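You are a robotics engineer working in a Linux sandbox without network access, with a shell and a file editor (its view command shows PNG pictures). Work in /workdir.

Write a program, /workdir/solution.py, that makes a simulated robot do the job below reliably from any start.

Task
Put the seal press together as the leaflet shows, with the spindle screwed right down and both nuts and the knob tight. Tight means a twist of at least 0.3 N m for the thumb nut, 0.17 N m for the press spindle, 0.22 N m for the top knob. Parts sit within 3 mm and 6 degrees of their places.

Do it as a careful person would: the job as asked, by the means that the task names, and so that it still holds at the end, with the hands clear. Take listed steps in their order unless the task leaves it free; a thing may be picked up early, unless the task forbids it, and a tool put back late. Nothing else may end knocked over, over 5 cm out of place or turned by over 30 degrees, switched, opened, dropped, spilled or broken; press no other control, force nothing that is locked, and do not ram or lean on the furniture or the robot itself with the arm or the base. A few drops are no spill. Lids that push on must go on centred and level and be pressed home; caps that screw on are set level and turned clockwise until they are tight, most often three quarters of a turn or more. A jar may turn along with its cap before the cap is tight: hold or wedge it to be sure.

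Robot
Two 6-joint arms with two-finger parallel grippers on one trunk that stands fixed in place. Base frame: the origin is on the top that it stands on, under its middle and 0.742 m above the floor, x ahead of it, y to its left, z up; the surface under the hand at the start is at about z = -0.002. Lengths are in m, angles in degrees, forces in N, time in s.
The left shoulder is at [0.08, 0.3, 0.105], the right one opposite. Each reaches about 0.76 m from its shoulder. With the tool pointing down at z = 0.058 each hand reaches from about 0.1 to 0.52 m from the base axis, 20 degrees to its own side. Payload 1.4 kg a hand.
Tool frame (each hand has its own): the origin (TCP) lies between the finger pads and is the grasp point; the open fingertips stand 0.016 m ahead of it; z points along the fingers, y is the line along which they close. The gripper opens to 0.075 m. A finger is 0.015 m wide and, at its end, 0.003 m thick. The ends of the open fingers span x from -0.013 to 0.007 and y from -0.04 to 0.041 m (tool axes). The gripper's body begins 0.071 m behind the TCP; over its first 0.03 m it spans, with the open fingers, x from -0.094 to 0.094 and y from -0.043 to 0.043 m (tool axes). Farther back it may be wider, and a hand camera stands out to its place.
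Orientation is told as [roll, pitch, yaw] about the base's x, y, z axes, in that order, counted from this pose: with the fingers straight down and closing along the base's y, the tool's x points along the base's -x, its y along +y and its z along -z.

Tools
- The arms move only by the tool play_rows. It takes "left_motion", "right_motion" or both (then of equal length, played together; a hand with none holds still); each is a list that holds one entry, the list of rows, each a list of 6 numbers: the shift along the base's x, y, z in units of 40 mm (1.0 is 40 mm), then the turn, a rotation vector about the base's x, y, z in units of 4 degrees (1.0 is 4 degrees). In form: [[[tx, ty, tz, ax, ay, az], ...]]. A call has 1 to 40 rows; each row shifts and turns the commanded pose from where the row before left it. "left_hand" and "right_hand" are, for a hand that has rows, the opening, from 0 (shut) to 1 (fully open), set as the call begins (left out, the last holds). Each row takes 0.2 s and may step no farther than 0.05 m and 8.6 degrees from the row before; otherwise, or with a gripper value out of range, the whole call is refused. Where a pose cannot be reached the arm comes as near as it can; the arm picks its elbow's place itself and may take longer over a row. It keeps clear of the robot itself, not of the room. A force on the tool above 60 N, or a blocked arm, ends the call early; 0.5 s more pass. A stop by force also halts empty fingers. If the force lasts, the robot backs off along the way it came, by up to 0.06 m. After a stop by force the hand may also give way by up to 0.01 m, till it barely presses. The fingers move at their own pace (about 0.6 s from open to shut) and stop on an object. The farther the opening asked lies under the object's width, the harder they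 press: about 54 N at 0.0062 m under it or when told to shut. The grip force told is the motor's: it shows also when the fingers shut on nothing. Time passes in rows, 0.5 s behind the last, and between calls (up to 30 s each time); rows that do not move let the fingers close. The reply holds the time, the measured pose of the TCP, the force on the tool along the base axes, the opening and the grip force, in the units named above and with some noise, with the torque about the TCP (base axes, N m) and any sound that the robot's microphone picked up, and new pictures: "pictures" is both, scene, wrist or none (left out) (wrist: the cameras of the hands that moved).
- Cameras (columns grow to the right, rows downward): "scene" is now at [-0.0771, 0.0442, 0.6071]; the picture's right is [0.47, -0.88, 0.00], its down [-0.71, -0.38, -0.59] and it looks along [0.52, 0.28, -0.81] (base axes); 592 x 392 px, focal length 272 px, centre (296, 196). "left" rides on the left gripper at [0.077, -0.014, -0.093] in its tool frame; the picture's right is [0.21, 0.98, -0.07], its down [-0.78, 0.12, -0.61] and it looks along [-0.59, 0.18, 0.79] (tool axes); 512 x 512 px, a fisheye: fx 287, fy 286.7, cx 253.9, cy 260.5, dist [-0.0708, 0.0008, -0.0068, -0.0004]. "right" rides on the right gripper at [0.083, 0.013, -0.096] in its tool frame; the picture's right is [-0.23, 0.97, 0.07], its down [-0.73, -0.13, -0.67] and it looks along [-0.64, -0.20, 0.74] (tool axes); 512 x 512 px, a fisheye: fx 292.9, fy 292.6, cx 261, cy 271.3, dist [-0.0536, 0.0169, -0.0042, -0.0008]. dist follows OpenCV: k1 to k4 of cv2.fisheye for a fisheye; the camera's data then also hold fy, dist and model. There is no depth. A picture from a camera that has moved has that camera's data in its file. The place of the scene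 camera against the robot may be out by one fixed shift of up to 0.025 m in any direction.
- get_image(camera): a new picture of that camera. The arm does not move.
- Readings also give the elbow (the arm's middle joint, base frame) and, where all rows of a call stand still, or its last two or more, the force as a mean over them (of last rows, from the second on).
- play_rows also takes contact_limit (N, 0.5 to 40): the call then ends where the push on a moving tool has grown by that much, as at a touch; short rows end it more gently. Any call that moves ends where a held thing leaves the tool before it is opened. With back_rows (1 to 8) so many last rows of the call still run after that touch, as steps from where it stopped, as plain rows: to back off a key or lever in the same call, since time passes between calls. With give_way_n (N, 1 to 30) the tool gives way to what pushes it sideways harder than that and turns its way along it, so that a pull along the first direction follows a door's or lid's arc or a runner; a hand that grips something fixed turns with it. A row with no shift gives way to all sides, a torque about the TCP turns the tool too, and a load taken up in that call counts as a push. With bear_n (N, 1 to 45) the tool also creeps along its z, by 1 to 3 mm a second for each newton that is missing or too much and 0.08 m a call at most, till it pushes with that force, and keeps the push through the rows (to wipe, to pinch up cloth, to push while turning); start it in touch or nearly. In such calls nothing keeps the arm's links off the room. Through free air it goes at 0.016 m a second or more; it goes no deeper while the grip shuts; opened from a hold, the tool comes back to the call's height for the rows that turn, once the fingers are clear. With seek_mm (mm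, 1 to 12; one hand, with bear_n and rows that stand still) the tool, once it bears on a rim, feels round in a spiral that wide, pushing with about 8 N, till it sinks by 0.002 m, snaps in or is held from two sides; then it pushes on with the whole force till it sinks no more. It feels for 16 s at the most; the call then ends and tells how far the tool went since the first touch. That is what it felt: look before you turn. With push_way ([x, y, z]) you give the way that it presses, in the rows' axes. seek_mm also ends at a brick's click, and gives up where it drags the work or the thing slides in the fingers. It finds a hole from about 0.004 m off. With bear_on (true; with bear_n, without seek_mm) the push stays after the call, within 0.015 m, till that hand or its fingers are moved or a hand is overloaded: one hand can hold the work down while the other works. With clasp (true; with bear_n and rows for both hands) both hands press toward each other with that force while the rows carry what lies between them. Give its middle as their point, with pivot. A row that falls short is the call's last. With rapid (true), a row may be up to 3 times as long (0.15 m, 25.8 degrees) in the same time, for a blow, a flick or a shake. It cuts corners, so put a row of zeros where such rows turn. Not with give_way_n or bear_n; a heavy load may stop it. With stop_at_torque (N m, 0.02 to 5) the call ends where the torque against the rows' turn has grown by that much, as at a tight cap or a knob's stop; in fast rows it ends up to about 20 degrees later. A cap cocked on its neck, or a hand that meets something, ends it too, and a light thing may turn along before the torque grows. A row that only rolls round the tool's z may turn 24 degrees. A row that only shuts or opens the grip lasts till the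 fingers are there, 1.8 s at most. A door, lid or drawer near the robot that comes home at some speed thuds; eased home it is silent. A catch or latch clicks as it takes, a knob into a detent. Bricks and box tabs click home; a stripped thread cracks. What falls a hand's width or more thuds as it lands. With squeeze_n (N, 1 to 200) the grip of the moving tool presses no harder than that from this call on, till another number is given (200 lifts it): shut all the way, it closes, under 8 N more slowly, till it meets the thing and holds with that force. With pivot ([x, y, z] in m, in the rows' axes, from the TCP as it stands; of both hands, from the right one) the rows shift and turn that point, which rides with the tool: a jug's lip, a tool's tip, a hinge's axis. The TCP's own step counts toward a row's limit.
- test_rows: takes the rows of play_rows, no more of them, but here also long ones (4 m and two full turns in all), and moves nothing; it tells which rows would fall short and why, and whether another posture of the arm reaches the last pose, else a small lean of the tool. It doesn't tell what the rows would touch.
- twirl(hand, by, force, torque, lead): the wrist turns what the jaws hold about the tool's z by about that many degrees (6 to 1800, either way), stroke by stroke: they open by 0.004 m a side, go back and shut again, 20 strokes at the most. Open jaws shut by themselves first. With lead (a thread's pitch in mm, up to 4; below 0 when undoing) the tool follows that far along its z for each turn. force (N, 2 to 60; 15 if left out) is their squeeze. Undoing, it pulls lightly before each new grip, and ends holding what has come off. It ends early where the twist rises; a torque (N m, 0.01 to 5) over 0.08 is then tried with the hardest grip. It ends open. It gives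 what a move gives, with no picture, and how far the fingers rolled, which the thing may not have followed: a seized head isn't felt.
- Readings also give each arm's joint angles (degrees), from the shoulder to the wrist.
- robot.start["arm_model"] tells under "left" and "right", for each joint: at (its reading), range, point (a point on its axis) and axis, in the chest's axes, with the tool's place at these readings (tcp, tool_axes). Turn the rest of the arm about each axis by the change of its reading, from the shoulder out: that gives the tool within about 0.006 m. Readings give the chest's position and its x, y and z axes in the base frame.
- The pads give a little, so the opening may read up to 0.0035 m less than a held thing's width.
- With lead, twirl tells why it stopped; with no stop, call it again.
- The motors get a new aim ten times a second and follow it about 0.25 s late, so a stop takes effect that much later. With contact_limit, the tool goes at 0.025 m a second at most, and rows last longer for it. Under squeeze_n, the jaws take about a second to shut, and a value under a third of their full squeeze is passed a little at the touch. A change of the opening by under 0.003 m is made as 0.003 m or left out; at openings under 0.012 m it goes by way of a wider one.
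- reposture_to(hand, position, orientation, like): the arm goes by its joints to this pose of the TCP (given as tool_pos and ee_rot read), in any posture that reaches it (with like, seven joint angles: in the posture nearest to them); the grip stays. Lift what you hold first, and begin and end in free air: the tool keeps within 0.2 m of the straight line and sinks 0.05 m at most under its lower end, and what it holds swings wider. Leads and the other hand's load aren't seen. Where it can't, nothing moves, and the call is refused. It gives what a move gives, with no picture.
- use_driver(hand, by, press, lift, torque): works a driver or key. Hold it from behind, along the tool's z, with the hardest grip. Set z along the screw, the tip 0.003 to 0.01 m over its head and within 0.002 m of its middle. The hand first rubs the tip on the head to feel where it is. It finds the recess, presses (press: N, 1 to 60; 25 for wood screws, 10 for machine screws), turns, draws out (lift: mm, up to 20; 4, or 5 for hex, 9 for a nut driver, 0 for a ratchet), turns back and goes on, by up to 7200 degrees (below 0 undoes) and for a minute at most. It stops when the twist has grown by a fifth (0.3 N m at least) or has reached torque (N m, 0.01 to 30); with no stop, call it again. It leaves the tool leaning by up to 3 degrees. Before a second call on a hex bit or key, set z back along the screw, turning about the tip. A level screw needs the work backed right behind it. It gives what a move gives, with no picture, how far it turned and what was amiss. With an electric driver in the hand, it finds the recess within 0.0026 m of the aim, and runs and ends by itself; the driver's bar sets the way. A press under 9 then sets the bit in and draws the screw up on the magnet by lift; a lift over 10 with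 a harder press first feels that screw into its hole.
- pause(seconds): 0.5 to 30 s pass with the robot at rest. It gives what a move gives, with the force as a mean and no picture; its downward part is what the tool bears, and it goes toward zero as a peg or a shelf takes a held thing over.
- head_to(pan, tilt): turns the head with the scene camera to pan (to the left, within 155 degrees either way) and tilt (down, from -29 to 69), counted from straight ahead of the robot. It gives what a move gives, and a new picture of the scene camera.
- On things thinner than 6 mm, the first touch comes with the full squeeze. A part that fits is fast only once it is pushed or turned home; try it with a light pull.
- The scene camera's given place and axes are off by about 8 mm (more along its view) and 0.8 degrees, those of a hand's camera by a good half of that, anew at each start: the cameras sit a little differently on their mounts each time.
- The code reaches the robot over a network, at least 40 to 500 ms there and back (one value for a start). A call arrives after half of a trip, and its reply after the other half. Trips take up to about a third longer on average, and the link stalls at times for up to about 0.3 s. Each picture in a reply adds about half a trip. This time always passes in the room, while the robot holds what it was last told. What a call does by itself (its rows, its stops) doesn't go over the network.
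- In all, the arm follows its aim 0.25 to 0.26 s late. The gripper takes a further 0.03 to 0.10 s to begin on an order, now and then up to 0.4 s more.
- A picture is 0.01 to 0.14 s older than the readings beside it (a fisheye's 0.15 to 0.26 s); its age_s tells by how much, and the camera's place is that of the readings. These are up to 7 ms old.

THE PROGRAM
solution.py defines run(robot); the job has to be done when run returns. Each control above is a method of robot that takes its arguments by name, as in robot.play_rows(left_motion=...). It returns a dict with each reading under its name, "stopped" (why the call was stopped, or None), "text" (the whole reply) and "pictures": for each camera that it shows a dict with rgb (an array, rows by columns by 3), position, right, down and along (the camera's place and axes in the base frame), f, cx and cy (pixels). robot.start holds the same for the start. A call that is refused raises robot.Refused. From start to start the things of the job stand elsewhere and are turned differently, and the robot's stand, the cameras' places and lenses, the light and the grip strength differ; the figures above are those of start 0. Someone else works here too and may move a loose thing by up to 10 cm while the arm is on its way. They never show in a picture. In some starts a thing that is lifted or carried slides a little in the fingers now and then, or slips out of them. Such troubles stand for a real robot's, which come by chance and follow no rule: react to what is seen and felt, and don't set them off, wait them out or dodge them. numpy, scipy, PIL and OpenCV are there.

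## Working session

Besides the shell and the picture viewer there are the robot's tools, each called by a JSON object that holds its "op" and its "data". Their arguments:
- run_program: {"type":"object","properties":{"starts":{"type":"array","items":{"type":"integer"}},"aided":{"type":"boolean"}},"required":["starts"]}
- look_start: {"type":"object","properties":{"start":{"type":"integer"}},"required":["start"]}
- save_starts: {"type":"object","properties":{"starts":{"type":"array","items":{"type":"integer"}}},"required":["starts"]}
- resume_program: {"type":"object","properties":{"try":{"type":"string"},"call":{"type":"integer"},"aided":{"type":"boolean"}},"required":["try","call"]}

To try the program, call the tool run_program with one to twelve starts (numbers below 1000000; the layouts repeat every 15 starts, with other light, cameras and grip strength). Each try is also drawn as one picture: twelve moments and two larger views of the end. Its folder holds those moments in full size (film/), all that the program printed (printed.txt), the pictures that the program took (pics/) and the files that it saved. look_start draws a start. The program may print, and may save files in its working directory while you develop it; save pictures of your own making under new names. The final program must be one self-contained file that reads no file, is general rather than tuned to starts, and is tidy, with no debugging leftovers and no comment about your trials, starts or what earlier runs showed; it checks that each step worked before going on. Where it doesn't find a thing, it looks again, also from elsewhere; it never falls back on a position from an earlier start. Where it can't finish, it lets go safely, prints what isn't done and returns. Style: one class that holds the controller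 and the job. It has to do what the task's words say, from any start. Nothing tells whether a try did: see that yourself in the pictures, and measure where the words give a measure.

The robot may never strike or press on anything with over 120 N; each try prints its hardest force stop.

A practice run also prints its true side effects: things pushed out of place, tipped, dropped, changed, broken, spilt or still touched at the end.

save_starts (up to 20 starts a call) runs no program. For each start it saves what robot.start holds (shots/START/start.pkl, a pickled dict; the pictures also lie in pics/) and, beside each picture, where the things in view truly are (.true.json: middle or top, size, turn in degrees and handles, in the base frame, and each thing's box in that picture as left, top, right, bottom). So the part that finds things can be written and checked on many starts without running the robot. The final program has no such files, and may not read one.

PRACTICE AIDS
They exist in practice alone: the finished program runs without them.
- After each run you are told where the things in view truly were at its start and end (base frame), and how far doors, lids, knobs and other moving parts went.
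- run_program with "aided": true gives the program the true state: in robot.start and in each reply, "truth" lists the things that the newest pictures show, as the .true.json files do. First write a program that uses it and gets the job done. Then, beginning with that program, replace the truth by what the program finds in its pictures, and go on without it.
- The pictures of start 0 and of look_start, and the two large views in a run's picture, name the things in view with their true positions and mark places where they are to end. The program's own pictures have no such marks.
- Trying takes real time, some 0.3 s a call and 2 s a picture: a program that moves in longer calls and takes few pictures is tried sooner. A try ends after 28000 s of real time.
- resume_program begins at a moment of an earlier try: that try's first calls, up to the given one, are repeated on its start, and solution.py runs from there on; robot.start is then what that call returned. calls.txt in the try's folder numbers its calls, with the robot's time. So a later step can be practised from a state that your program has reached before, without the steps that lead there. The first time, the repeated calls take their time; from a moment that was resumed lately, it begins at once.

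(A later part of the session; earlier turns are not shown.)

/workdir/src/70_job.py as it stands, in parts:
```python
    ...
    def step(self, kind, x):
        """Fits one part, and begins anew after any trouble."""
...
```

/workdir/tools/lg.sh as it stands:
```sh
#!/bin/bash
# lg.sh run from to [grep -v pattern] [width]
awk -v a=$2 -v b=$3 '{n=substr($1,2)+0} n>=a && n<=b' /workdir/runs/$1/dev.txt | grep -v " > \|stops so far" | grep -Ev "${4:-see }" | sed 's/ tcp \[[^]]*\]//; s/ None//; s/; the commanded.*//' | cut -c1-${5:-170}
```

```bash
cd /workdir && for s in 31 36 38 40; do n=$(grep "does not go home" runs/018_start$s/dev.txt | head -1 | sed 's/^\[\([0-9]*\).*/\1/'); echo "== $s $n"; tools/lg.sh 018_start$s $((n-40)) $((n+22)) "see |choose_grasp" 190 | head -14; done; cat tools/d2.py
```

```text
== 31 611
[571 1246s]   < seize w 27.4 F [-0.4 -1.7 4.9] M [-0.16 0.13 0.12] part [-35.6 130.5 1.6] tilt [0.5 0.2] yaw -35.1 [0.318 -0.29 0.013] yaw -78.0 tilt 0
[573 1249s]  < take w 27.4 F [4.0 -1.8 -5.8] M [0.03 -0.04 -0.09] part [-43.7 133.7 31.8] tilt [1.3 -0.3] yaw -34.9 [0.323 -0.298 0.045] yaw -78.0 tilt 1
[573 1249s] < fetch w 27.4 F [4.0 -1.8 -5.8] M [0.03 -0.04 -0.09] part [-43.7 133.7 31.8] tilt [1.3 -0.3] yaw -34.9 [0.323 -0.298 0.045] yaw -78.0 tilt 1
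[580 1262s]   < hover w 27.4 F [4.5 0.6 -4.1] M [-0.09 0.0 0.04] part [1.1 -0. 147.] tilt [-0.1 -0.3] yaw -41.0 [0.385 -0.163 0.168] yaw -84.0 tilt 0
[585 1268s]  < pass_gate w 27.4 F [4.8 0.7 -2.2] M [-0.07 -0.01 0.02] part [1.7 -0.4 138.4] tilt [-0.2 -0.1] yaw -41.2 [0.385 -0.163 0.159] yaw -84.0 tilt 0
[590 1277s]   < hover w 27.4 F [5.5 -0.1 -4.0] M [-0.08 -0.01 0.04] part [0.4 -0.1 139.3] tilt [0. 0.3] yaw -41.5 [0.385 -0.164 0.16] yaw -85.0 tilt 0
[595 1283s]  < pass_gate w 27.4 F [3.9 0.1 -3.1] M [-0.09 0.06 0.03] part [1. -1.1 131.1] tilt [-0.3 0.5] yaw -41.7 [0.386 -0.163 0.15] yaw -85.0 tilt 1
[611 1308s] !!! TROUBLE the fly arm does not go home @ step>fit>push_home
[614 1317s]  < hover w 27.4 F [-5.3 0.8 -5.6] M [0.06 0.02 -0.04] part [-111.9 119.6 9.] tilt [-0.5 -0.] yaw 43.2 [0.387 -0.337 0.019] yaw 0.0 tilt 2
[621 1327s]  < let_go w 39.5 F [0.3 0.4 -2.5] M [0.0 -0.03 -0.07]
[621 1327s] < put_down w 39.5 F [0.3 0.4 -2.5] M [0.0 -0.03 -0.07]
[621 1327s] === MARK recovered cpu 90 wall 1335
[621 1327s] < height_on_seat w 39.5 F [0.3 0.4 -2.5] M [0.0 -0.03 -0.07] [0.388 -0.337 0.013] yaw 0.0 tilt 0
[623 1330s]   FOUND fly arm True face 0 sc 0.97 col 0.65 len 674 chi 3 [387. -337. 9.] err [-1.1 -0.1 1.1] true [0.388 -0.337 0.013] yaw 0.0 tilt 0
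== 36 225
[186 307s]  < push_home w 39.7 F [0.2 -1.2 7.5] M [-0.24 -0.05 -0.01] part [0. 0.3 42.3] tilt [0.1 0.1] yaw 179.6 [0.262 0.192 0.049] yaw -91.0 tilt 0
[188 310s]  < let_go w 51.5 F [0.8 -0.1 -2.1] M [-0.05 -0.01 0.04]
[188 310s] < fit w 51.5 F [0.8 -0.1 -2.1] M [-0.05 -0.01 0.04] [0.262 0.192 0.049] yaw -91.0 tilt 0
[190 315s] < height_on_seat -0.0005 w 74.6 F [0.1 -0.2 -1.7] M [0.08 0.02 -0.05] [0.262 0.192 0.049] yaw -91.0 tilt 0
[190 315s] === MARK bridge cpu 28 wall 333
[190 315s] k 0.9529 table [-3.41] base [263.6 194.52 -4.11] 89.4
[190 315s] left off [-0.2 -0.87 0.23 0.61 -0.96 0.9] shift [6.91 4.22 1.98] give [0.11 0.1 0.39 1.26] play [0.01 0.01 -0.03 -0.02 -0.04 0.08] mount [-1.18 0.28 -5.11 0.11 0.1 0.14]
[190 315s] < height_on_seat w 74.6 F [0.1 -0.2 -1.7] M [0.08 0.02 -0.05] [0.198 0.405 0.004] yaw 167.0 tilt 0
[192 319s]   FOUND bridge True face 0 sc 0.92 col 0.70 len 738 chi 1 [201. 409. 7.] err [2.6 3.5 4.] true [0.198 0.405 0.004] yaw 167.0 tilt 0
[192 319s]  < locate w 74.6 F [-0.4 -0.2 1.3] M [0.04 0.08 0.01] [0.198 0.405 0.004] yaw 167.0 tilt 0
[200 336s]   < seize w 33.9 F [0.2 -0.3 0.0] M [-0.03 -0.02 0.04] part [226.4 69.5 2.1] tilt [-1. -0.7] yaw 77.0 [0.198 0.406 0.004] yaw 167.0 tilt 0
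[202 339s]  < take w 33.9 F [0.6 0.2 -5.4] M [-0.01 -0.07 0.02] part [226.8 68.2 38.3] tilt [-1.3 -0.6] yaw 77.0 [0.2 0.407 0.038] yaw 167.0 tilt 0
[202 339s] < fetch w 33.9 F [0.6 0.2 -5.4] M [-0.01 -0.07 0.02] part [226.8 68.2 38.3] tilt [-1.3 -0.6] yaw 77.0 [0.2 0.407 0.038] yaw 167.0 tilt 0
[209 352s]   < hover w 33.9 F [-0.1 1.7 -2.0] M [0.04 -0.01 0.01] part [-0.1 0.5 113.6] tilt [0.2 -0.1] yaw 0.1 [0.262 0.192 0.111] yaw 90.0 tilt 0
== 38 225
[189 323s]  < push_home w 38.8 F [4.8 -1.1 7.3] M [-0.05 0.24 -0.01] part [1.7 -0.5 41.2] tilt [-0.1 0.2] yaw -179.6 [0.315 -0.12 0.046] yaw -44.0 tilt 1
[191 326s]  < let_go w 50.5 F [0.0 0.5 -3.0] M [-0.04 -0.06 -0.05]
[191 326s] < fit w 50.5 F [0.0 0.5 -3.0] M [-0.04 -0.06 -0.05] [0.315 -0.12 0.045] yaw -44.0 tilt 0
[193 331s] < height_on_seat -0.0005 w 74.5 F [2.9 3.0 1.1] M [0.02 0.02 -0.02] [0.315 -0.12 0.045] yaw -44.0 tilt 0
[193 331s] === MARK bridge cpu 35 wall 355
[193 331s] k 0.9219 table [-5.4] base [319.27 -120.13 -6.1] 135.07
[193 331s] right off [0.06 -0.35 -0.32 -0.13 -1.19 0.21] shift [2.39 2.33 0.67] give [0.04 0.05 0.43 1.62] play [-0.03 -0.01 -0.02 0.01 0.03 -0.06] mount [-0.97 -3.61 6.39 -0.29 0.24 -0.73]
[193 331s] < height_on_seat w 74.5 F [2.9 3.0 1.1] M [0.02 0.02 -0.02] [0.412 -0.039 0.001] yaw 21.0 tilt 0
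[195 334s]   FOUND bridge True face 0 sc 0.86 col 0.70 len 716 chi 0 [415. -39. 4.] err [3.4 -0.2 4.3] true [0.412 -0.039 0.001] yaw 21.0 tilt 0
[195 334s]  < locate w 74.5 F [-6.3 -3.3 -1.9] M [0.0 -0.06 -0.06] [0.412 -0.039 0.001] yaw 21.0 tilt 0
[203 352s]   < seize w 33.1 F [5.4 3.5 6.5] M [-0.19 -0.06 0.02] part [-11.6 -136.1 1.] tilt [-0.3 -0.2] yaw -115.0 [0.412 -0.039 0.001] yaw 21.0 tilt 0
[205 355s]  < take w 33.1 F [-8.0 -4.8 -3.6] M [-0.01 -0.06 0.08] part [-12.2 -137.8 37.9] tilt [-0.2 0.2] yaw -114.6 [0.413 -0.037 0.036] yaw 21.0 tilt 0
[205 355s] < fetch w 33.1 F [-8.0 -4.8 -3.6] M [-0.01 -0.06 0.08] part [-12.2 -137.8 37.9] tilt [-0.2 0.2] yaw -114.6 [0.413 -0.037 0.036] yaw 21.0 tilt 0
[212 369s]   < hover w 33.1 F [-0.1 0.1 -0.7] M [0.01 0.07 0.01] part [0.9 -0.1 113.3] tilt [-0.2 -0.] yaw -179.7 [0.315 -0.12 0.106] yaw -44.0 tilt 0
== 40 136
[102 156s]   < seize w 24.1 F [-1.3 -0.5 1.2] M [0.0 -0.02 0.06] part [277.9 -198.1 -0.2] tilt [-0.2 0.2] yaw -44.5 [0.658 0.267 0.018] yaw 40.0 tilt 1
[104 159s]  < take w 24.1 F [9.5 -0.7 0.6] M [0.01 -0.06 -0.09] part [274.8 -195.8 40.8] tilt [-5.1 4.7] yaw -44.3 [0.648 0.266 0.052] yaw 40.0 tilt 1
[104 159s] < fetch w 24.1 F [9.5 -0.7 0.6] M [0.01 -0.06 -0.09] part [274.8 -195.8 40.8] tilt [-5.1 4.7] yaw -44.3 [0.648 0.266 0.052] yaw 40.0 tilt 1
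[112 171s]   < hover w 24.1 F [-0.9 -0.5 1.4] M [-0.02 0.05 -0.07] part [62.2 1.1 111.8] tilt [-0.1 -0.3] yaw -45.0 [0.362 0.255 0.124] yaw 39.0 tilt 6
[116 175s]  < pass_gate w 24.1 F [2.9 -0.7 1.5] M [-0.02 0.03 -0.04] part [62.3 1.8 105.1] tilt [-0.1 -0.2] yaw -44.9 [0.361 0.255 0.117] yaw 39.0 tilt 6
[118 177s]   < hover w 24.1 F [-1.1 0.5 0.3] M [0.01 0.03 -0.07] part [62.6 0.1 89.2] tilt [-0. 0.3] yaw -45.0 [0.362 0.255 0.101] yaw 39.0 tilt 6
[126 185s]  < pass_gate w 24.1 F [1.7 -0.1 1.6] M [0.01 0.07 -0.03] part [61.9 -0.3 80.4] tilt [-0. 0.2] yaw -45.0 [0.363 0.255 0.092] yaw 39.0 tilt 6
[136 200s] !!! TROUBLE the sleeve does not go home @ step>fit>push_home
[139 206s]  < hover w 24.1 F [-0.9 -0.4 0.6] M [0.01 0.06 0.08] part [174.7 104.4 9.] tilt [-0.3 0.1] yaw -45.5 [0.369 0.407 0.021] yaw 39.0 tilt 3
[147 214s]  < let_go w 35.9 F [0.0 0.3 -3.3] M [0.05 -0.07 0.09]
[147 214s] < put_down w 35.9 F [0.0 0.3 -3.3] M [0.05 -0.07 0.09]
[147 214s] === MARK recovered cpu 21 wall 231
[147 214s] < height_on_seat w 35.9 F [0.0 0.3 -3.3] M [0.05 -0.07 0.09] [0.367 0.406 0.013] yaw 41.0 tilt 0
[149 217s]   FOUND sleeve True face 0 sc 0.96 col 0.78 len 188 chi 1 [367. 404. 22.] err [0.2 -1.6 1.2] true [0.367 0.406 0.013] yaw 41.0 tilt 0
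from sol import *
import sys
run=sys.argv[1];a,b=map(int,sys.argv[2:4])
L=pickle.load(open(f'../runs/{run}/log.pkl','rb'))
for i in range(a,min(b,len(L))):
    n,k,r=L[i];h=[h for h in HANDS if h+'_motion' in k]
    if not h: continue
    h=h[0];R=np.array(k[h+'_motion'][0]);d=R[:,:3].sum(0)*40
    m=(np.array(r[h+'_tool_pos'])-L[i-1][2][h+'_tool_pos'])/MM
    print(i,f"{r['time']-L[i-1][2]['time']:.1f}s",len(R),'cmd',d.round(1),round(R[:,5].sum()*4),'got',m.round(1),'F',r[h+'_force'],'M',r[h+'_ft_torque'],'w',r[h+'_grip_width'],k.get(h+'_hand',''),'pic'*('pictures' in k),'yaw',r[h+'_ee_rot'][2],[(t['yaw']) for t in r.get('truth') or [] if norm(np.subtract(t['centre'],r[h+'_tool_pos']))<.04 and t['name'] in('thumb nut','press spindle','top knob')])
```

```bash
cd /workdir/tools && python3 d2.py 018_start31 594 612 | cut -c1-130; echo; python3 d2.py 018_start36 212 226| cut -c1-130; echo; python3 d2.py 018_start38 214 226| cut -c1-130; echo; python3 d2.py 018_start40 125 137| cut -c1-130
```

```text
594 1.2s 1 cmd [-0.  -0.  -1.9] 0 got [ 0.   0.2 -1.9] F [4.9, -0.2, -2.3] M [-0.04, 0.03, 0.01] w 0.0274   yaw -83.0 []
595 1.2s 1 cmd [-0.  -0.  -1.9] 0 got [ 0.2  0.3 -2.2] F [3.9, 0.1, -3.1] M [-0.09, 0.06, 0.03] w 0.0274   yaw -83.0 []
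596 1.2s 1 cmd [-0.  -0.  -0.5] 0 got [ 0.   0.  -0.1] F [3.9, 0.9, -3.3] M [-0.09, 0.04, 0.01] w 0.0274   yaw -83.0 []
597 1.2s 1 cmd [-0.  -0.  -0.5] 0 got [0. 0. 0.] F [2.9, 0.1, -2.1] M [-0.03, 0.03, 0.02] w 0.0274   yaw -83.0 []
598 1.2s 1 cmd [-0.  -0.  -1.9] 0 got [-0.3  0.2 -1. ] F [4.0, -1.1, 2.7] M [-0.23, 0.11, 0.07] w 0.0274   yaw -82.9 []
599 2.8s 9 cmd [-3.  -1.4 -2.7] 1 got [-0.3  0.1 -0.4] F [1.1, -2.9, 1.4] M [-0.11, 0.11, 0.0] w 0.0274   yaw -83.0 []
600 1.1s 1 cmd [-0.  -0.   2.3] 0 got [0.  0.  0.2] F [-5.2, -1.4, -6.3] M [-0.01, -0.02, -0.02] w 0.0274   yaw -82.7 []
601 1.2s 1 cmd [ 2.7  0.4 -1.7] 0 got [ 0.3 -0.3 -0.2] F [-5.1, -1.2, -2.9] M [-0.09, 0.03, -0.07] w 0.0274   yaw -82.5 []
602 1.1s 1 cmd [-0.1 -0.  -0.9] 0 got [ 0.1 -0.2 -0.3] F [-2.0, -1.4, -0.8] M [-0.12, 0.08, 0.01] w 0.0274   yaw -82.5 []
603 1.2s 1 cmd [-0.1 -0.  -1.1] 0 got [-0.4  0.2 -0.1] F [2.5, -3.5, 8.3] M [-0.25, 0.21, 0.02] w 0.0274   yaw -82.4 []
604 2.9s 9 cmd [-2.5 -0.4 -0.8] 0 got [ 0.2  0.  -0.1] F [-1.4, -3.5, 2.5] M [-0.17, 0.12, -0.03] w 0.0274   yaw -82.8 []
605 1.2s 1 cmd [-0.  -0.   4.4] 0 got [0.  0.1 0.5] F [-4.8, -2.5, -6.4] M [0.07, -0.01, -0.02] w 0.0274   yaw -82.6 []
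606 1.2s 1 cmd [ 2.7  0.4 -1.8] 0 got [ 0.  -0.2  0. ] F [4.2, -2.4, 5.7] M [-0.2, 0.13, -0.01] w 0.0274   yaw -82.5 []
607 2.7s 9 cmd [-2.7 -0.4  0.6] 0 got [ 0.  -0.2 -0.1] F [-2.9, -1.4, -1.6] M [-0.18, 0.07, -0.06] w 0.0274   yaw -82.8 []
608 1.2s 1 cmd [-0.  -0.   1.2] 0 got [-0.2  0.2  0.1] F [-0.8, -2.7, -0.8] M [-0.16, 0.13, -0.04] w 0.0274   yaw -82.7 []
609 1.2s 1 cmd [ 2.7  0.4 -1.8] 0 got [ 0.2  0.  -0.1] F [2.1, -0.3, 1.5] M [-0.15, 0.12, -0.05] w 0.0274   yaw -82.5 []
610 1.1s 1 cmd [-0.1 -0.  -0.9] 0 got [ 0.1 -0.1 -0.3] F [-0.7, -2.2, 2.5] M [-0.18, 0.12, -0.07] w 0.0274   yaw -82.3 []
611 2.8s 9 cmd [-2.6 -0.4 -0.1] 0 got [-0.2  0.1  0.2] F [-3.6, -1.8, -0.5] M [-0.18, 0.09, -0.01] w 0.0274   yaw -82.8 []

212 1.1s 1 cmd [-0.   0.  -1.9] 0 got [-0.5  0.  -2.5] F [1.2, -0.8, -0.7] M [0.05, -0.01, 0.04] w 0.0339   yaw -90.1 []
213 1.0s 1 cmd [-0.   0.  -1.9] 0 got [ 0.1  0.5 -1.8] F [-0.1, -0.4, -0.8] M [0.05, -0.02, 0.03] w 0.0339   yaw -90.1 []
214 1.0s 1 cmd [-0.   0.  -1.9] 0 got [ 0.1 -0.6 -1.1] F [0.5, -0.6, -0.1] M [0.06, 0.04, -0.02] w 0.0339   yaw -90.2 []
215 1.0s 1 cmd [-0.   0.  -4.8] 0 got [-0.1  0.3 -3.8] F [-0.2, 0.7, 2.0] M [-0.16, 0.02, 0.04] w 0.0339   yaw -90.1 []
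216 1.2s 2 cmd [-0.1  0.  -5.6] 0 got [ 0.   0.4 -4. ] F [0.5, -0.6, 7.3] M [-0.56, 0.03, 0.07] w 0.0341   yaw -90.1 []
217 2.6s 9 cmd [-0.7  1.7  2.2] 2 got [0.8 0.8 0.1] F [-0.6, -0.2, 4.4] M [-0.37, -0.03, -0.1] w 0.0339   yaw -90.0 []
218 1.0s 1 cmd [ 0.5 -0.4 -1.9] 0 got [-0.2  0.  -0.4] F [0.9, -1.0, 9.8] M [-0.67, 0.02, -0.04] w 0.0339   yaw -90.0 []
219 2.5s 9 cmd [-0.5  0.5  0.8] 0 got [-0.6 -0.4 -3.1] F [2.6, -1.6, -0.9] M [0.02, 0.0, -0.04] w 0.0339   yaw -89.9 []
220 1.1s 1 cmd [ 0.4 -0.4 -6.4] 0 got [ 0.1  0.2 -2.9] F [2.0, -3.0, 7.3] M [0.3, 0.04, -0.04] w 0.0339   yaw -89.7 []
221 2.6s 9 cmd [-0.5  0.4  2.2] 0 got [ 0.3  0.2 -0.5] F [2.2, -5.3, 2.5] M [0.44, 0.02, -0.08] w 0.0339   yaw -89.7 []
222 1.0s 1 cmd [-0.3  0.2  0. ] 0 got [0. 0. 0.] F [1.3, -5.4, 2.4] M [0.44, -0.02, -0.1] w 0.0339   yaw -89.7 []
223 1.0s 1 cmd [ 0.7 -0.6 -0.7] 0 got [-0.1 -0.2  0.1] F [1.8, -2.8, 2.1] M [0.32, 0.04, -0.04] w 0.0339   yaw -89.7 []
224 1.0s 1 cmd [-0.1  0.1 -3.4] 0 got [ 0.2  0.2 -1.9] F [-0.5, -2.6, 5.8] M [0.39, 0.05, -0.04] w 0.0341   yaw -89.7 []
225 2.6s 9 cmd [-0.5  0.4  1.7] 0 got [-0.1  0.1  0. ] F [2.2, -4.9, 1.6] M [0.47, 0.0, -0.1] w 0.0339   yaw -89.8 []

214 1.2s 1 cmd [-0.  -0.  -1.8] 0 got [ 0.5  1.  -1.9] F [-0.2, -0.7, -0.7] M [0.04, 0.09, 0.04] w 0.0331   yaw -45.3 []
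215 1.0s 1 cmd [-0.  -0.  -1.8] 0 got [-0.5 -0.4 -2.6] F [0.7, -0.2, -0.2] M [0.02, 0.05, 0.04] w 0.0331   yaw -45.3 []
216 1.0s 1 cmd [-0.  -0.  -1.8] 0 got [ 0.  -0.2 -2. ] F [0.6, 0.5, -0.7] M [-0.02, 0.05, 0.01] w 0.0331   yaw -45.3 []
217 1.0s 1 cmd [-0.  -0.  -1.8] 0 got [-0.4  0.6 -1.7] F [1.1, 1.0, -0.5] M [0.01, 0.03, 0.03] w 0.0331   yaw -45.3 []
218 1.2s 2 cmd [-0.1 -0.  -6.1] 0 got [-0.4 -0.5 -1.8] F [3.6, -0.1, 13.0] M [-0.14, -0.06, 0.1] w 0.0331   yaw -45.3 []
219 2.6s 9 cmd [-3.4  0.   1.5] 1 got [-0.3  0.9 -0.1] F [1.3, -2.8, 7.4] M [0.05, -0.04, -0.03] w 0.0331   yaw -45.1 []
220 1.1s 1 cmd [ 1.7  0.9 -4.9] 0 got [-0.6  0.4 -0.5] F [2.5, -2.0, 18.3] M [-0.13, -0.05, -0.11] w 0.0331   yaw -45.1 []
221 2.6s 9 cmd [-1.8 -0.9  1.5] 0 got [ 0.1 -0.1  0. ] F [0.3, -3.2, 15.6] M [-0.17, -0.18, -0.12] w 0.0331   yaw -44.9 []
222 1.0s 1 cmd [ 1.6  0.8 -1.2] 0 got [ 0.1  0.3 -0.1] F [-2.6, -4.1, 15.3] M [-0.26, -0.3, -0.12] w 0.0331   yaw -44.9 []
223 2.6s 9 cmd [-1.6 -0.8  1. ] 0 got [-0.1 -0.3  0. ] F [-0.8, -1.1, 14.9] M [-0.24, -0.22, -0.1] w 0.0331   yaw -44.9 []
224 1.0s 1 cmd [ 0.2  0.1 -0.2] 0 got [-0.1  0.1  0. ] F [1.5, -2.2, 15.7] M [-0.07, -0.15, -0.08] w 0.0331   yaw -44.9 []
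225 2.6s 9 cmd [-0.2 -0.1  0.2] 0 got [0.3 0.1 0.2] F [0.3, -2.1, 13.1] M [-0.03, 0.0, -0.11] w 0.0331   yaw -45.0 []

125 0.8s 1 cmd [ 4.1 -0.9  0.3] 0 got [ 0.1 -0.5  0.1] F [-0.2, -0.5, -0.9] M [-0.05, -0.06, -0.03] w 0.0241   yaw -0.8 []
126 0.8s 1 cmd [-0.  -0.  -1.7] 0 got [-0.3 -0.4 -0.8] F [1.7, -0.1, 1.6] M [0.01, 0.07, -0.03] w 0.0241   yaw -0.8 []
127 0.9s 1 cmd [-0. -0. -6.] 0 got [-0.6 -0.2 -6.1] F [-0.1, -0.5, 2.3] M [0.02, 0.11, -0.03] w 0.0241   yaw -0.8 []
128 1.0s 2 cmd [-0.1 -0.  -5.5] 0 got [ 0.1  1.4 -4.6] F [-1.2, -0.9, 3.7] M [0.01, 0.07, 0.01] w 0.0241   yaw -0.4 []
129 1.0s 2 cmd [-0.1 -0.  -5.6] 0 got [-0.5 -0.8 -2.8] F [-3.1, -1.0, 12.5] M [0.0, 0.07, -0.03] w 0.0241   yaw -0.5 []
130 2.5s 9 cmd [-4.1  1.   1.6] 0 got [-0.1  0.3 -2. ] F [-2.0, 0.2, 5.5] M [-0.01, -0.04, -0.07] w 0.0241   yaw -0.8 []
131 0.8s 1 cmd [ 4.  -0.8 -6.3] 0 got [-0.2  0.3 -3.2] F [-7.9, 0.6, 18.3] M [0.06, -0.28, -0.04] w 0.0241   yaw -0.7 []
132 2.4s 9 cmd [-4.1  0.9  1.6] 0 got [-0.1  0.1  1. ] F [-1.7, -0.7, 9.1] M [-0.02, -0.02, -0.07] w 0.0241   yaw -0.9 []
133 0.9s 1 cmd [ 4.  -0.8 -3. ] 0 got [-0.2 -0.1 -1.6] F [-5.1, -1.8, 16.8] M [0.06, -0.11, -0.05] w 0.0241   yaw -0.6 []
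134 2.4s 9 cmd [-4.1  0.9  1.1] 0 got [-0.1 -0.7 -0.7] F [-0.6, -0.2, 6.5] M [0.02, -0.14, -0.08] w 0.0241   yaw -0.9 []
135 0.8s 1 cmd [ 4.  -0.8 -4.4] 0 got [ 0.   0.7 -2.2] F [-6.4, -1.5, 18.7] M [0.12, -0.17, 0.01] w 0.0241   yaw -0.4 []
136 2.4s 9 cmd [-4.   0.8  1.6] 0 got [-0.4 -1.  -2.2] F [1.4, -0.6, 6.8] M [-0.04, 0.02, -0.07] w 0.0241   yaw -0.8 []
```

```bash
cd /workdir && tools/lg.sh 018_start38 205 290 "see (base|cand|die|sleeve|nut|knob|plate|block|spindle|fly)|choose_grasp" 190 | head -40; cd tools; python3 d2.py 018_start38 226 229| cut -c1-130
```

```text
[205 355s]   see bridge held OK sc 0.80 sh 0.79 len 837 d 0.14 chi 2 [0.3 -0.2 -0.9 -0.5 -0.1 0.4] err [3.9 -1.1 3.2] true [0.413 -0.037 0.036] yaw 21.0 tilt 0
[205 355s]  < take w 33.1 F [-8.0 -4.8 -3.6] M [-0.01 -0.06 0.08] part [-12.2 -137.8 37.9] tilt [-0.2 0.2] yaw -114.6 [0.413 -0.037 0.036] yaw 21.0 tilt 0
[205 355s] < fetch w 33.1 F [-8.0 -4.8 -3.6] M [-0.01 -0.06 0.08] part [-12.2 -137.8 37.9] tilt [-0.2 0.2] yaw -114.6 [0.413 -0.037 0.036] yaw 21.0 tilt 0
[207 362s]  see bridge held OK sc 0.77 sh 0.80 len 739 d 0.14 chi 0 [0.2 -0.1 -0.3 -0.2 -0.1 0.1] err [4.3 1. 2.8] true [0.315 -0.124 0.114] yaw -45.0 tilt 0
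[209 364s]    see bridge held OK sc 0.80 sh 0.80 len 721 d 0.14 chi 0 [0.2 -0.1 -0.2 -0.2 -0.1 0.] err [4.5 0.3 3.6] true [0.315 -0.119 0.105] yaw -45.0 tilt 0
[211 367s]    see bridge held OK sc 0.79 sh 0.81 len 730 d 0.14 chi 0 [-0.1 0. 0.1 -0. 0.1 -0.] err [4.4 0.4 3.3] true [0.316 -0.121 0.105] yaw -45.0 tilt 0
[212 369s]   < hover w 33.1 F [-0.1 0.1 -0.7] M [0.01 0.07 0.01] part [0.9 -0.1 113.3] tilt [-0.2 -0.] yaw -179.7 [0.315 -0.12 0.106] yaw -44.0 tilt 0
[217 374s]  < pass_gate w 33.1 F [1.1 1.0 -0.5] M [0.01 0.03 0.03] part [2.1 -0.2 101.7] tilt [-0.3 -0.1] yaw -179.9 [0.314 -0.12 0.095] yaw -45.0 tilt 0
[225 389s] !!! TROUBLE the bridge does not go home @ step>fit>push_home
[228 397s]  < hover w 33.1 F [-0.6 -1.7 -0.7] M [-0.07 -0.02 -0.02] part [189.9 -0.6 8.3] tilt [0.3 0.] yaw -74.8 [0.192 0.002 0.007] yaw 60.0 tilt 1
[235 406s]  < let_go w 44.8 F [0.1 0.0 -3.1] M [0.03 -0.03 -0.03]
[235 406s] < put_down w 44.8 F [0.1 0.0 -3.1] M [0.03 -0.03 -0.03]
[235 406s] === MARK recovered cpu 40 wall 434
[235 406s] < height_on_seat w 44.8 F [0.1 0.0 -3.1] M [0.03 -0.03 -0.03] [0.191 0.003 0.001] yaw 61.0 tilt 0
[237 408s]   FOUND bridge True face 0 sc 0.88 col 0.71 len 794 chi 3 [195. 3. 6.] err [3.8 -0.3 6.] true [0.191 0.003 0.001] yaw 61.0 tilt 0
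[237 408s]  < locate w 74.9 F [-0.3 -0.5 -1.6] M [0.04 0.04 0.0] [0.191 0.003 0.001] yaw 61.0 tilt 0
[240 416s]    see bridge OK sc 0.85 sh 1.00 len 988 d 0.17 chi 0 [1.4 -0.3 -0.3 -0.1 0.1 -0.2] err [4.5 0.5 5.8] true [0.191 0.003 0.001] yaw 61.0 tilt 0
[242 419s]    see bridge OK sc 0.84 sh 1.00 len 1004 d 0.16 chi 0 [-0. 0.3 -0.2 -0. -0.1 -0.] err [4.2 0.5 5.7] true [0.191 0.003 0.001] yaw 61.0 tilt 0
[245 424s]   < seize w 33.1 F [1.7 4.7 4.7] M [-0.27 0.02 0.06] part [190.6 0.2 2.7] tilt [-0. -0.2] yaw -75.3 [0.191 0.002 0.001] yaw 61.0 tilt 0
[247 426s]   see bridge held OK sc 0.76 sh 0.79 len 835 d 0.14 chi 1 [0.3 -0. -0.2 -0.1 -0.3 0.5] err [3.3 0.4 5.5] true [0.192 0.004 0.036] yaw 60.0 tilt 0
[247 426s]  < take w 33.1 F [0.4 -0.5 -4.8] M [0.02 -0.04 0.05] part [190.8 -0.8 40.5] tilt [-0.1 0.3] yaw -75.1 [0.192 0.004 0.036] yaw 60.0 tilt 0
[247 426s] < fetch w 33.1 F [0.4 -0.5 -4.8] M [0.02 -0.04 0.05] part [190.8 -0.8 40.5] tilt [-0.1 0.3] yaw -75.1 [0.192 0.004 0.036] yaw 60.0 tilt 0
[249 432s]  see bridge held OK sc 0.77 sh 0.79 len 731 d 0.14 chi 0 [0.3 -0.1 -0.3 0.1 -0.2 0.1] err [4.6 0.7 2.5] true [0.315 -0.122 0.113] yaw -45.0 tilt 0
[251 435s]    see bridge held OK sc 0.78 sh 0.79 len 720 d 0.14 chi 0 [0. 0. -0.1 0.1 -0. 0.] err [4.5 0.2 2.8] true [0.316 -0.12 0.106] yaw -44.0 tilt 1
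[253 438s]    see bridge held OK sc 0.80 sh 0.80 len 729 d 0.14 chi 0 [-0. 0. 0. -0. 0. -0.] err [4.2 0.5 3.4] true [0.315 -0.12 0.104] yaw -45.0 tilt 0
[253 438s]   < hover w 33.1 F [1.1 0.4 -1.4] M [-0.07 -0.02 0.01] part [0.2 -0.2 111.9] tilt [0. -0.2] yaw 179.8 [0.315 -0.12 0.104] yaw -45.0 tilt 0
[257 442s]  < pass_gate w 33.1 F [1.0 -0.5 -0.5] M [-0.06 0.01 0.04] part [-0. 0.1 105.3] tilt [-0. -0.3] yaw 179.7 [0.315 -0.121 0.098] yaw -45.0 tilt 0
[265 452s]  < push_home w 33.1 F [2.8 -2.1 6.0] M [0.19 0.27 0.0] part [1.6 -0.2 85.8] tilt [-0.6 -0.] yaw -179.7 [0.315 -0.12 0.081] yaw -45.0 tilt 2
[267 456s]  < let_go w 44.8 F [-0.1 1.1 -2.1] M [-0.05 -0.05 -0.03]
[267 456s] < fit w 44.8 F [-0.1 1.1 -2.1] M [-0.05 -0.05 -0.03] [0.315 -0.12 0.079] yaw -45.0 tilt 0
[269 461s]  see bridge OK sc 0.80 sh 1.00 len 917 d 0.17 chi 0 [-0.5 -0.2 0.2 -0.1 0.2 -0.2] err [3.9 -0. 2.7] true [0.315 -0.12 0.079] yaw -45.0 tilt 0
[269 461s] < height_on_seat 0.0001 w 74.9 F [0.9 0.4 2.3] M [-0.01 0.05 -0.05] [0.315 -0.12 0.079] yaw -45.0 tilt 0
[269 461s] === MARK nut cpu 45 wall 491
[269 461s] k 0.9215 table [-5.39] base [319.25 -120.21 -6.09] 135.08
[269 461s] right off [0.11 -0.27 -0.36 -0.16 -1.22 0.22] shift [2.33 1.92 0.83] give [0.03 0.06 0.35 1.6] play [-0.03 -0.01 -0.02 0. 0.04 -0.03] mount [-0.9 -3.58 6.35 -0.28 0.22 -0.7]
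[269 461s] < height_on_seat w 74.9 F [0.9 0.4 2.3] M [-0.01 0.05 -0.05] [0.36 -0.267 -0.002] yaw 170.0 tilt 0
[271 465s]   see bridge OK sc 0.63 sh 0.63 len 407 d 0.20 chi 2 [-0.7 0.5 -0.5 -0.2 -0. 0.1] err [3.7 0. 2.8] true [0.315 -0.12 0.079] yaw -45.0 tilt 0
[271 465s]   FOUND nut True face 0 sc 0.99 col 0.70 len 130 chi 0 [363. -267. 4.] err [2.6 -0.1 3.5] true [0.36 -0.267 -0.002] yaw 170.0 tilt 0
[271 465s]  < locate w 74.9 F [-4.0 -0.9 -1.0] M [-0.05 0.03 -0.04] [0.36 -0.267 -0.002] yaw 170.0 tilt 0
[279 480s]   < seize w 23.6 F [-2.6 -0.9 3.0] M [-0.05 -0.03 -0.05] part [-146.9 80.4 -0.5] tilt [0. -0.1] yaw -136.3 [0.36 -0.268 -0.002] yaw 171.0 tilt 1
226 1.4s 3 cmd [-0.9 -0.4 23. ] 0 got [ 1.1  0.1 15.7] F [-1.8, -1.3, -3.8] M [0.01, -0.01, -0.01] w 0.0331   yaw -44.6 []
227 4.9s 19 cmd [-125.3  123.8  -85.8] 103 got [-128.2  123.2  -82.7] F [-0.1, -0.5, -0.4] M [-0.06, 0.03, -0.04] w 0.0331   yaw 5
228 1.8s 5 cmd [  1.8  -2.1 -16.1] 1 got [  3.5  -3.  -17.2] F [-0.6, -1.7, -0.7] M [-0.07, -0.02, -0.02] w 0.0331   yaw 60.0 []
```

```bash
cd /workdir && grep -h "is_fast False" runs/018_start*/dev.txt | head -3 | cut -c1-160; n=$(grep "is_fast False" runs/018_start42/dev.txt | head -1 | sed 's/^\[\([0-9]*\).*/\1/'); cd tools; python3 d2.py 018_start42 $((n-7)) $((n+2)) | cut -c1-120; echo; python3 d2.py 018_start30 461 470 | cut -c1-120; cd ..; for f in runs/01[678]_start*/dev.txt; do grep -c "is_fast False" $f; done | xargs; for f in runs/01[678]_start*/dev.txt; do grep -c "is_fast True" $f; done | xargs
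```

```text
[467 812s]   < is_fast False w 27.7 F [-2.5 0.2 -12.5] M [-0.25 -0.58 0.08] tcp [371.3 172.3 128.1] part [1.8 1.8 90.] tilt [0.6 -0.6] yaw -60.3 [0.371 0.167 0.
[287 402s]   < is_fast False w 25.4 F [-0.9 -0.1 -2.4] M [0.02 -0.08 0.01] tcp [277.2 -230.8 126.] part [-68.4 7.4 116.] tilt [0.2 0.2] yaw 74.8 [0.274 -0.228 0
[423 762s]   < is_fast False w 0.0 F [-2.9 -4.6 -3.8] M [-0.06 -0.04 -0.04] tcp [295.5 -108. 150.7] part [-18.8 6.9 94.] tilt [1. -3.6] yaw -135.8 [0.31 -0.097 
333 0.8s 1 cmd [ 0.   0.  -2.2] 0 got [-0.2  0.2 -0.5] F [1.3, 2.2, 7.5] M [0.05, 0.04, -0.05] w 0.0257   yaw 89.0 [136.
334 0.8s 1 cmd [ 0.   0.  -2.3] 0 got [ 0.1 -0.4 -0.4] F [1.0, 3.5, 12.8] M [0.07, 0.02, -0.01] w 0.0257   yaw 89.1 [137
335 5.8s 26 cmd [-5.2  7.8 -2.2] -181 got [-5.6  8.3 -3.5] F [3.2, 0.7, 5.8] M [-0.07, -0.02, 0.07] w 0.0257   yaw -89.9
336 1.0s 2 cmd [-2.8 -1.   5.9] 0 got [ 0.4 -0.8  3.3] F [-2.0, -2.2, -3.0] M [0.07, 0.01, 0.04] w 0.0257   yaw -91.0 [-
337 0.7s 1 cmd [-0.  -0.   1.5] 0 got [-0.7 -0.2  1.3] F [-1.1, -1.5, -2.5] M [0.05, -0.02, 0.02] w 0.0257   yaw -91.0 [
338 0.8s 1 cmd [-0.  -0.   1.5] 0 got [-0.4 -0.2  1.3] F [-0.2, -0.9, -2.4] M [0.08, -0.02, 0.06] w 0.0257   yaw -91.0 [
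339 0.8s 1 cmd [-0.  -0.   1.5] 0 got [1.1 0.2 2. ] F [-3.1, -1.3, -3.2] M [0.03, 0.0, 0.05] w 0.0257   yaw -91.0 [-44.0
340 0.8s 1 cmd [-0.  -0.   1.5] 0 got [-0.1 -0.1  1.8] F [-1.4, -1.2, -2.5] M [0.01, -0.05, 0.01] w 0.0257   yaw -91.0 [
341 0.8s 1 cmd [-0.  -0.   0.5] 0 got [-0.3 -0.1  0.4] F [-2.3, -1.2, -2.3] M [0.04, -0.04, 0.06] w 0.0257   yaw -91.0 [

461 0.8s 1 cmd [-0. -0. -2.] 0 got [ 0.1  0.4 -0.3] F [5.8, -3.9, 5.2] M [0.46, 0.56, -0.03] w 0.0277   yaw 33.0 [-41.0]
462 5.5s 22 cmd [-2.   5.3 -1.6] -151 got [ 2.   4.9 -0.7] F [-6.2, 1.3, 2.3] M [0.04, -0.42, 0.05] w 0.0277   yaw -114.
463 0.9s 1 cmd [-0.   0.   3.2] 0 got [-0.2  0.   0.8] F [-7.8, 3.4, -5.5] M [-0.38, -0.84, 0.05] w 0.0277   yaw -115.5 
464 0.9s 1 cmd [-0.   0.   1.5] 0 got [-0.1  0.   0.3] F [-8.7, 3.5, -9.7] M [-0.44, -0.98, 0.07] w 0.0277   yaw -115.6 
465 0.8s 1 cmd [-0.   0.   1.5] 0 got [-0.4 -0.1  0.4] F [-6.9, 1.2, -9.7] M [-0.39, -0.77, 0.02] w 0.0277   yaw -115.7 
466 0.9s 1 cmd [-0.   0.   1.5] 0 got [0.  0.5 0.2] F [-7.5, 1.8, -12.3] M [-0.25, -0.66, 0.07] w 0.0277   yaw -115.6 [1
467 0.9s 1 cmd [ 1.  -0.4  1.4] 0 got [ 0.2 -0.1  0.3] F [-2.5, 0.2, -12.5] M [-0.25, -0.58, 0.08] w 0.0277   yaw -115.8
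468 2.1s 7 cmd [12.9 -5.2 12.9] 0 got [ 1.9 -1.1  2.8] F [-14.2, 3.8, -40.4] M [-0.3, -0.75, 0.06] w 0.0281   yaw -115.5
469 4.5s 40 cmd [-24.    2.8  15. ] 114 got [-3.1 -1.   0.2] F [1.7, -1.2, -6.9] M [0.11, -0.17, 0.07] w 0.0281   yaw -6
0 0 0 0 0 0 0 0 0 0 0 0 0 0 1 0 1 1 0 0 0 2 17 0 0 96
0 0 0 0 0 0 0 0 0 0 0 0 0 0 4 4 4 3 0 4 0 4 4 4 2 1
```

```bash
cd /workdir && cat > tools/drops.py <<'E'
import glob,re,sys
for f in sorted(glob.glob('/workdir/runs/%s_start*/dev.txt'%sys.argv[1])):
    L=open(f).read().split('\n');step=''
    for i,l in enumerate(L):
        m=re.search('=== MARK (\w+)',l)
        if m and m[1]!='recovered':step=m[1]
        if 'STOPPED' in l and 'left the tool' in l:
            k=step.replace('flyarm','fly arm')
            nx=next((x for x in L[i:] if 'FOUND '+k in x),'')
            print(f.split('/')[-2],l.split(']')[0],step,re.search('row \d+',l)[0],'|',nx.split(']')[0],' '.join(nx.split()[5:9]),nx.split('true')[-1])
E
python3 tools/drops.py '0*'
```

```text
012_start5 [306 579s nut row 1 |   
012_start6 [374 687s nut row 16 |   
012_start8 [353 610s nut row 7 |   
018_start32 [118 181s sleeve row 6 | [122 186s face 0 sc 0.99  [0.116 0.067 0.008] yaw -25.0 tilt 0
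018_start32 [452 776s spindle row 5 | [456 783s face 90 sc 0.59  [0.266 -0.333 0.006] yaw 164.0 tilt 90
018_start32 [617 1130s flyarm row 5 | [621 1137s True face 0 sc  [0.443 -0.257 0.004] yaw -97.0 tilt 0
018_start33 [417 753s spindle row 1 |   
018_start33 [470 902s spindle row 2 |   
018_start42 [306 472s nut row 5 | [310 477s face 0 sc 0.94 [310 477s]   FOUND nut True face 0 sc 0.94 col 0.68 len 110 chi 1 [85. 62. 10.]
018_start42 [905 1574s nut row 4 | [910 1580s face 0 sc 0.99  [0.286 -0.056 0.004] yaw 76.0 tilt 180
018_start42 [2109 3741s nut row 17 |   /workdir/tools/drops.py:5: SyntaxWarning: invalid escape sequence '\w'
  m=re.search('=== MARK (\w+)',l)
/workdir/tools/drops.py:10: SyntaxWarning: invalid escape sequence '\d'
  print(f.split('/')[-2],l.split(']')[0],step,re.search('row \d+',l)[0],'|',nx.split(']')[0],' '.join(nx.split()[5:9]),nx.split('true')[-1])
```

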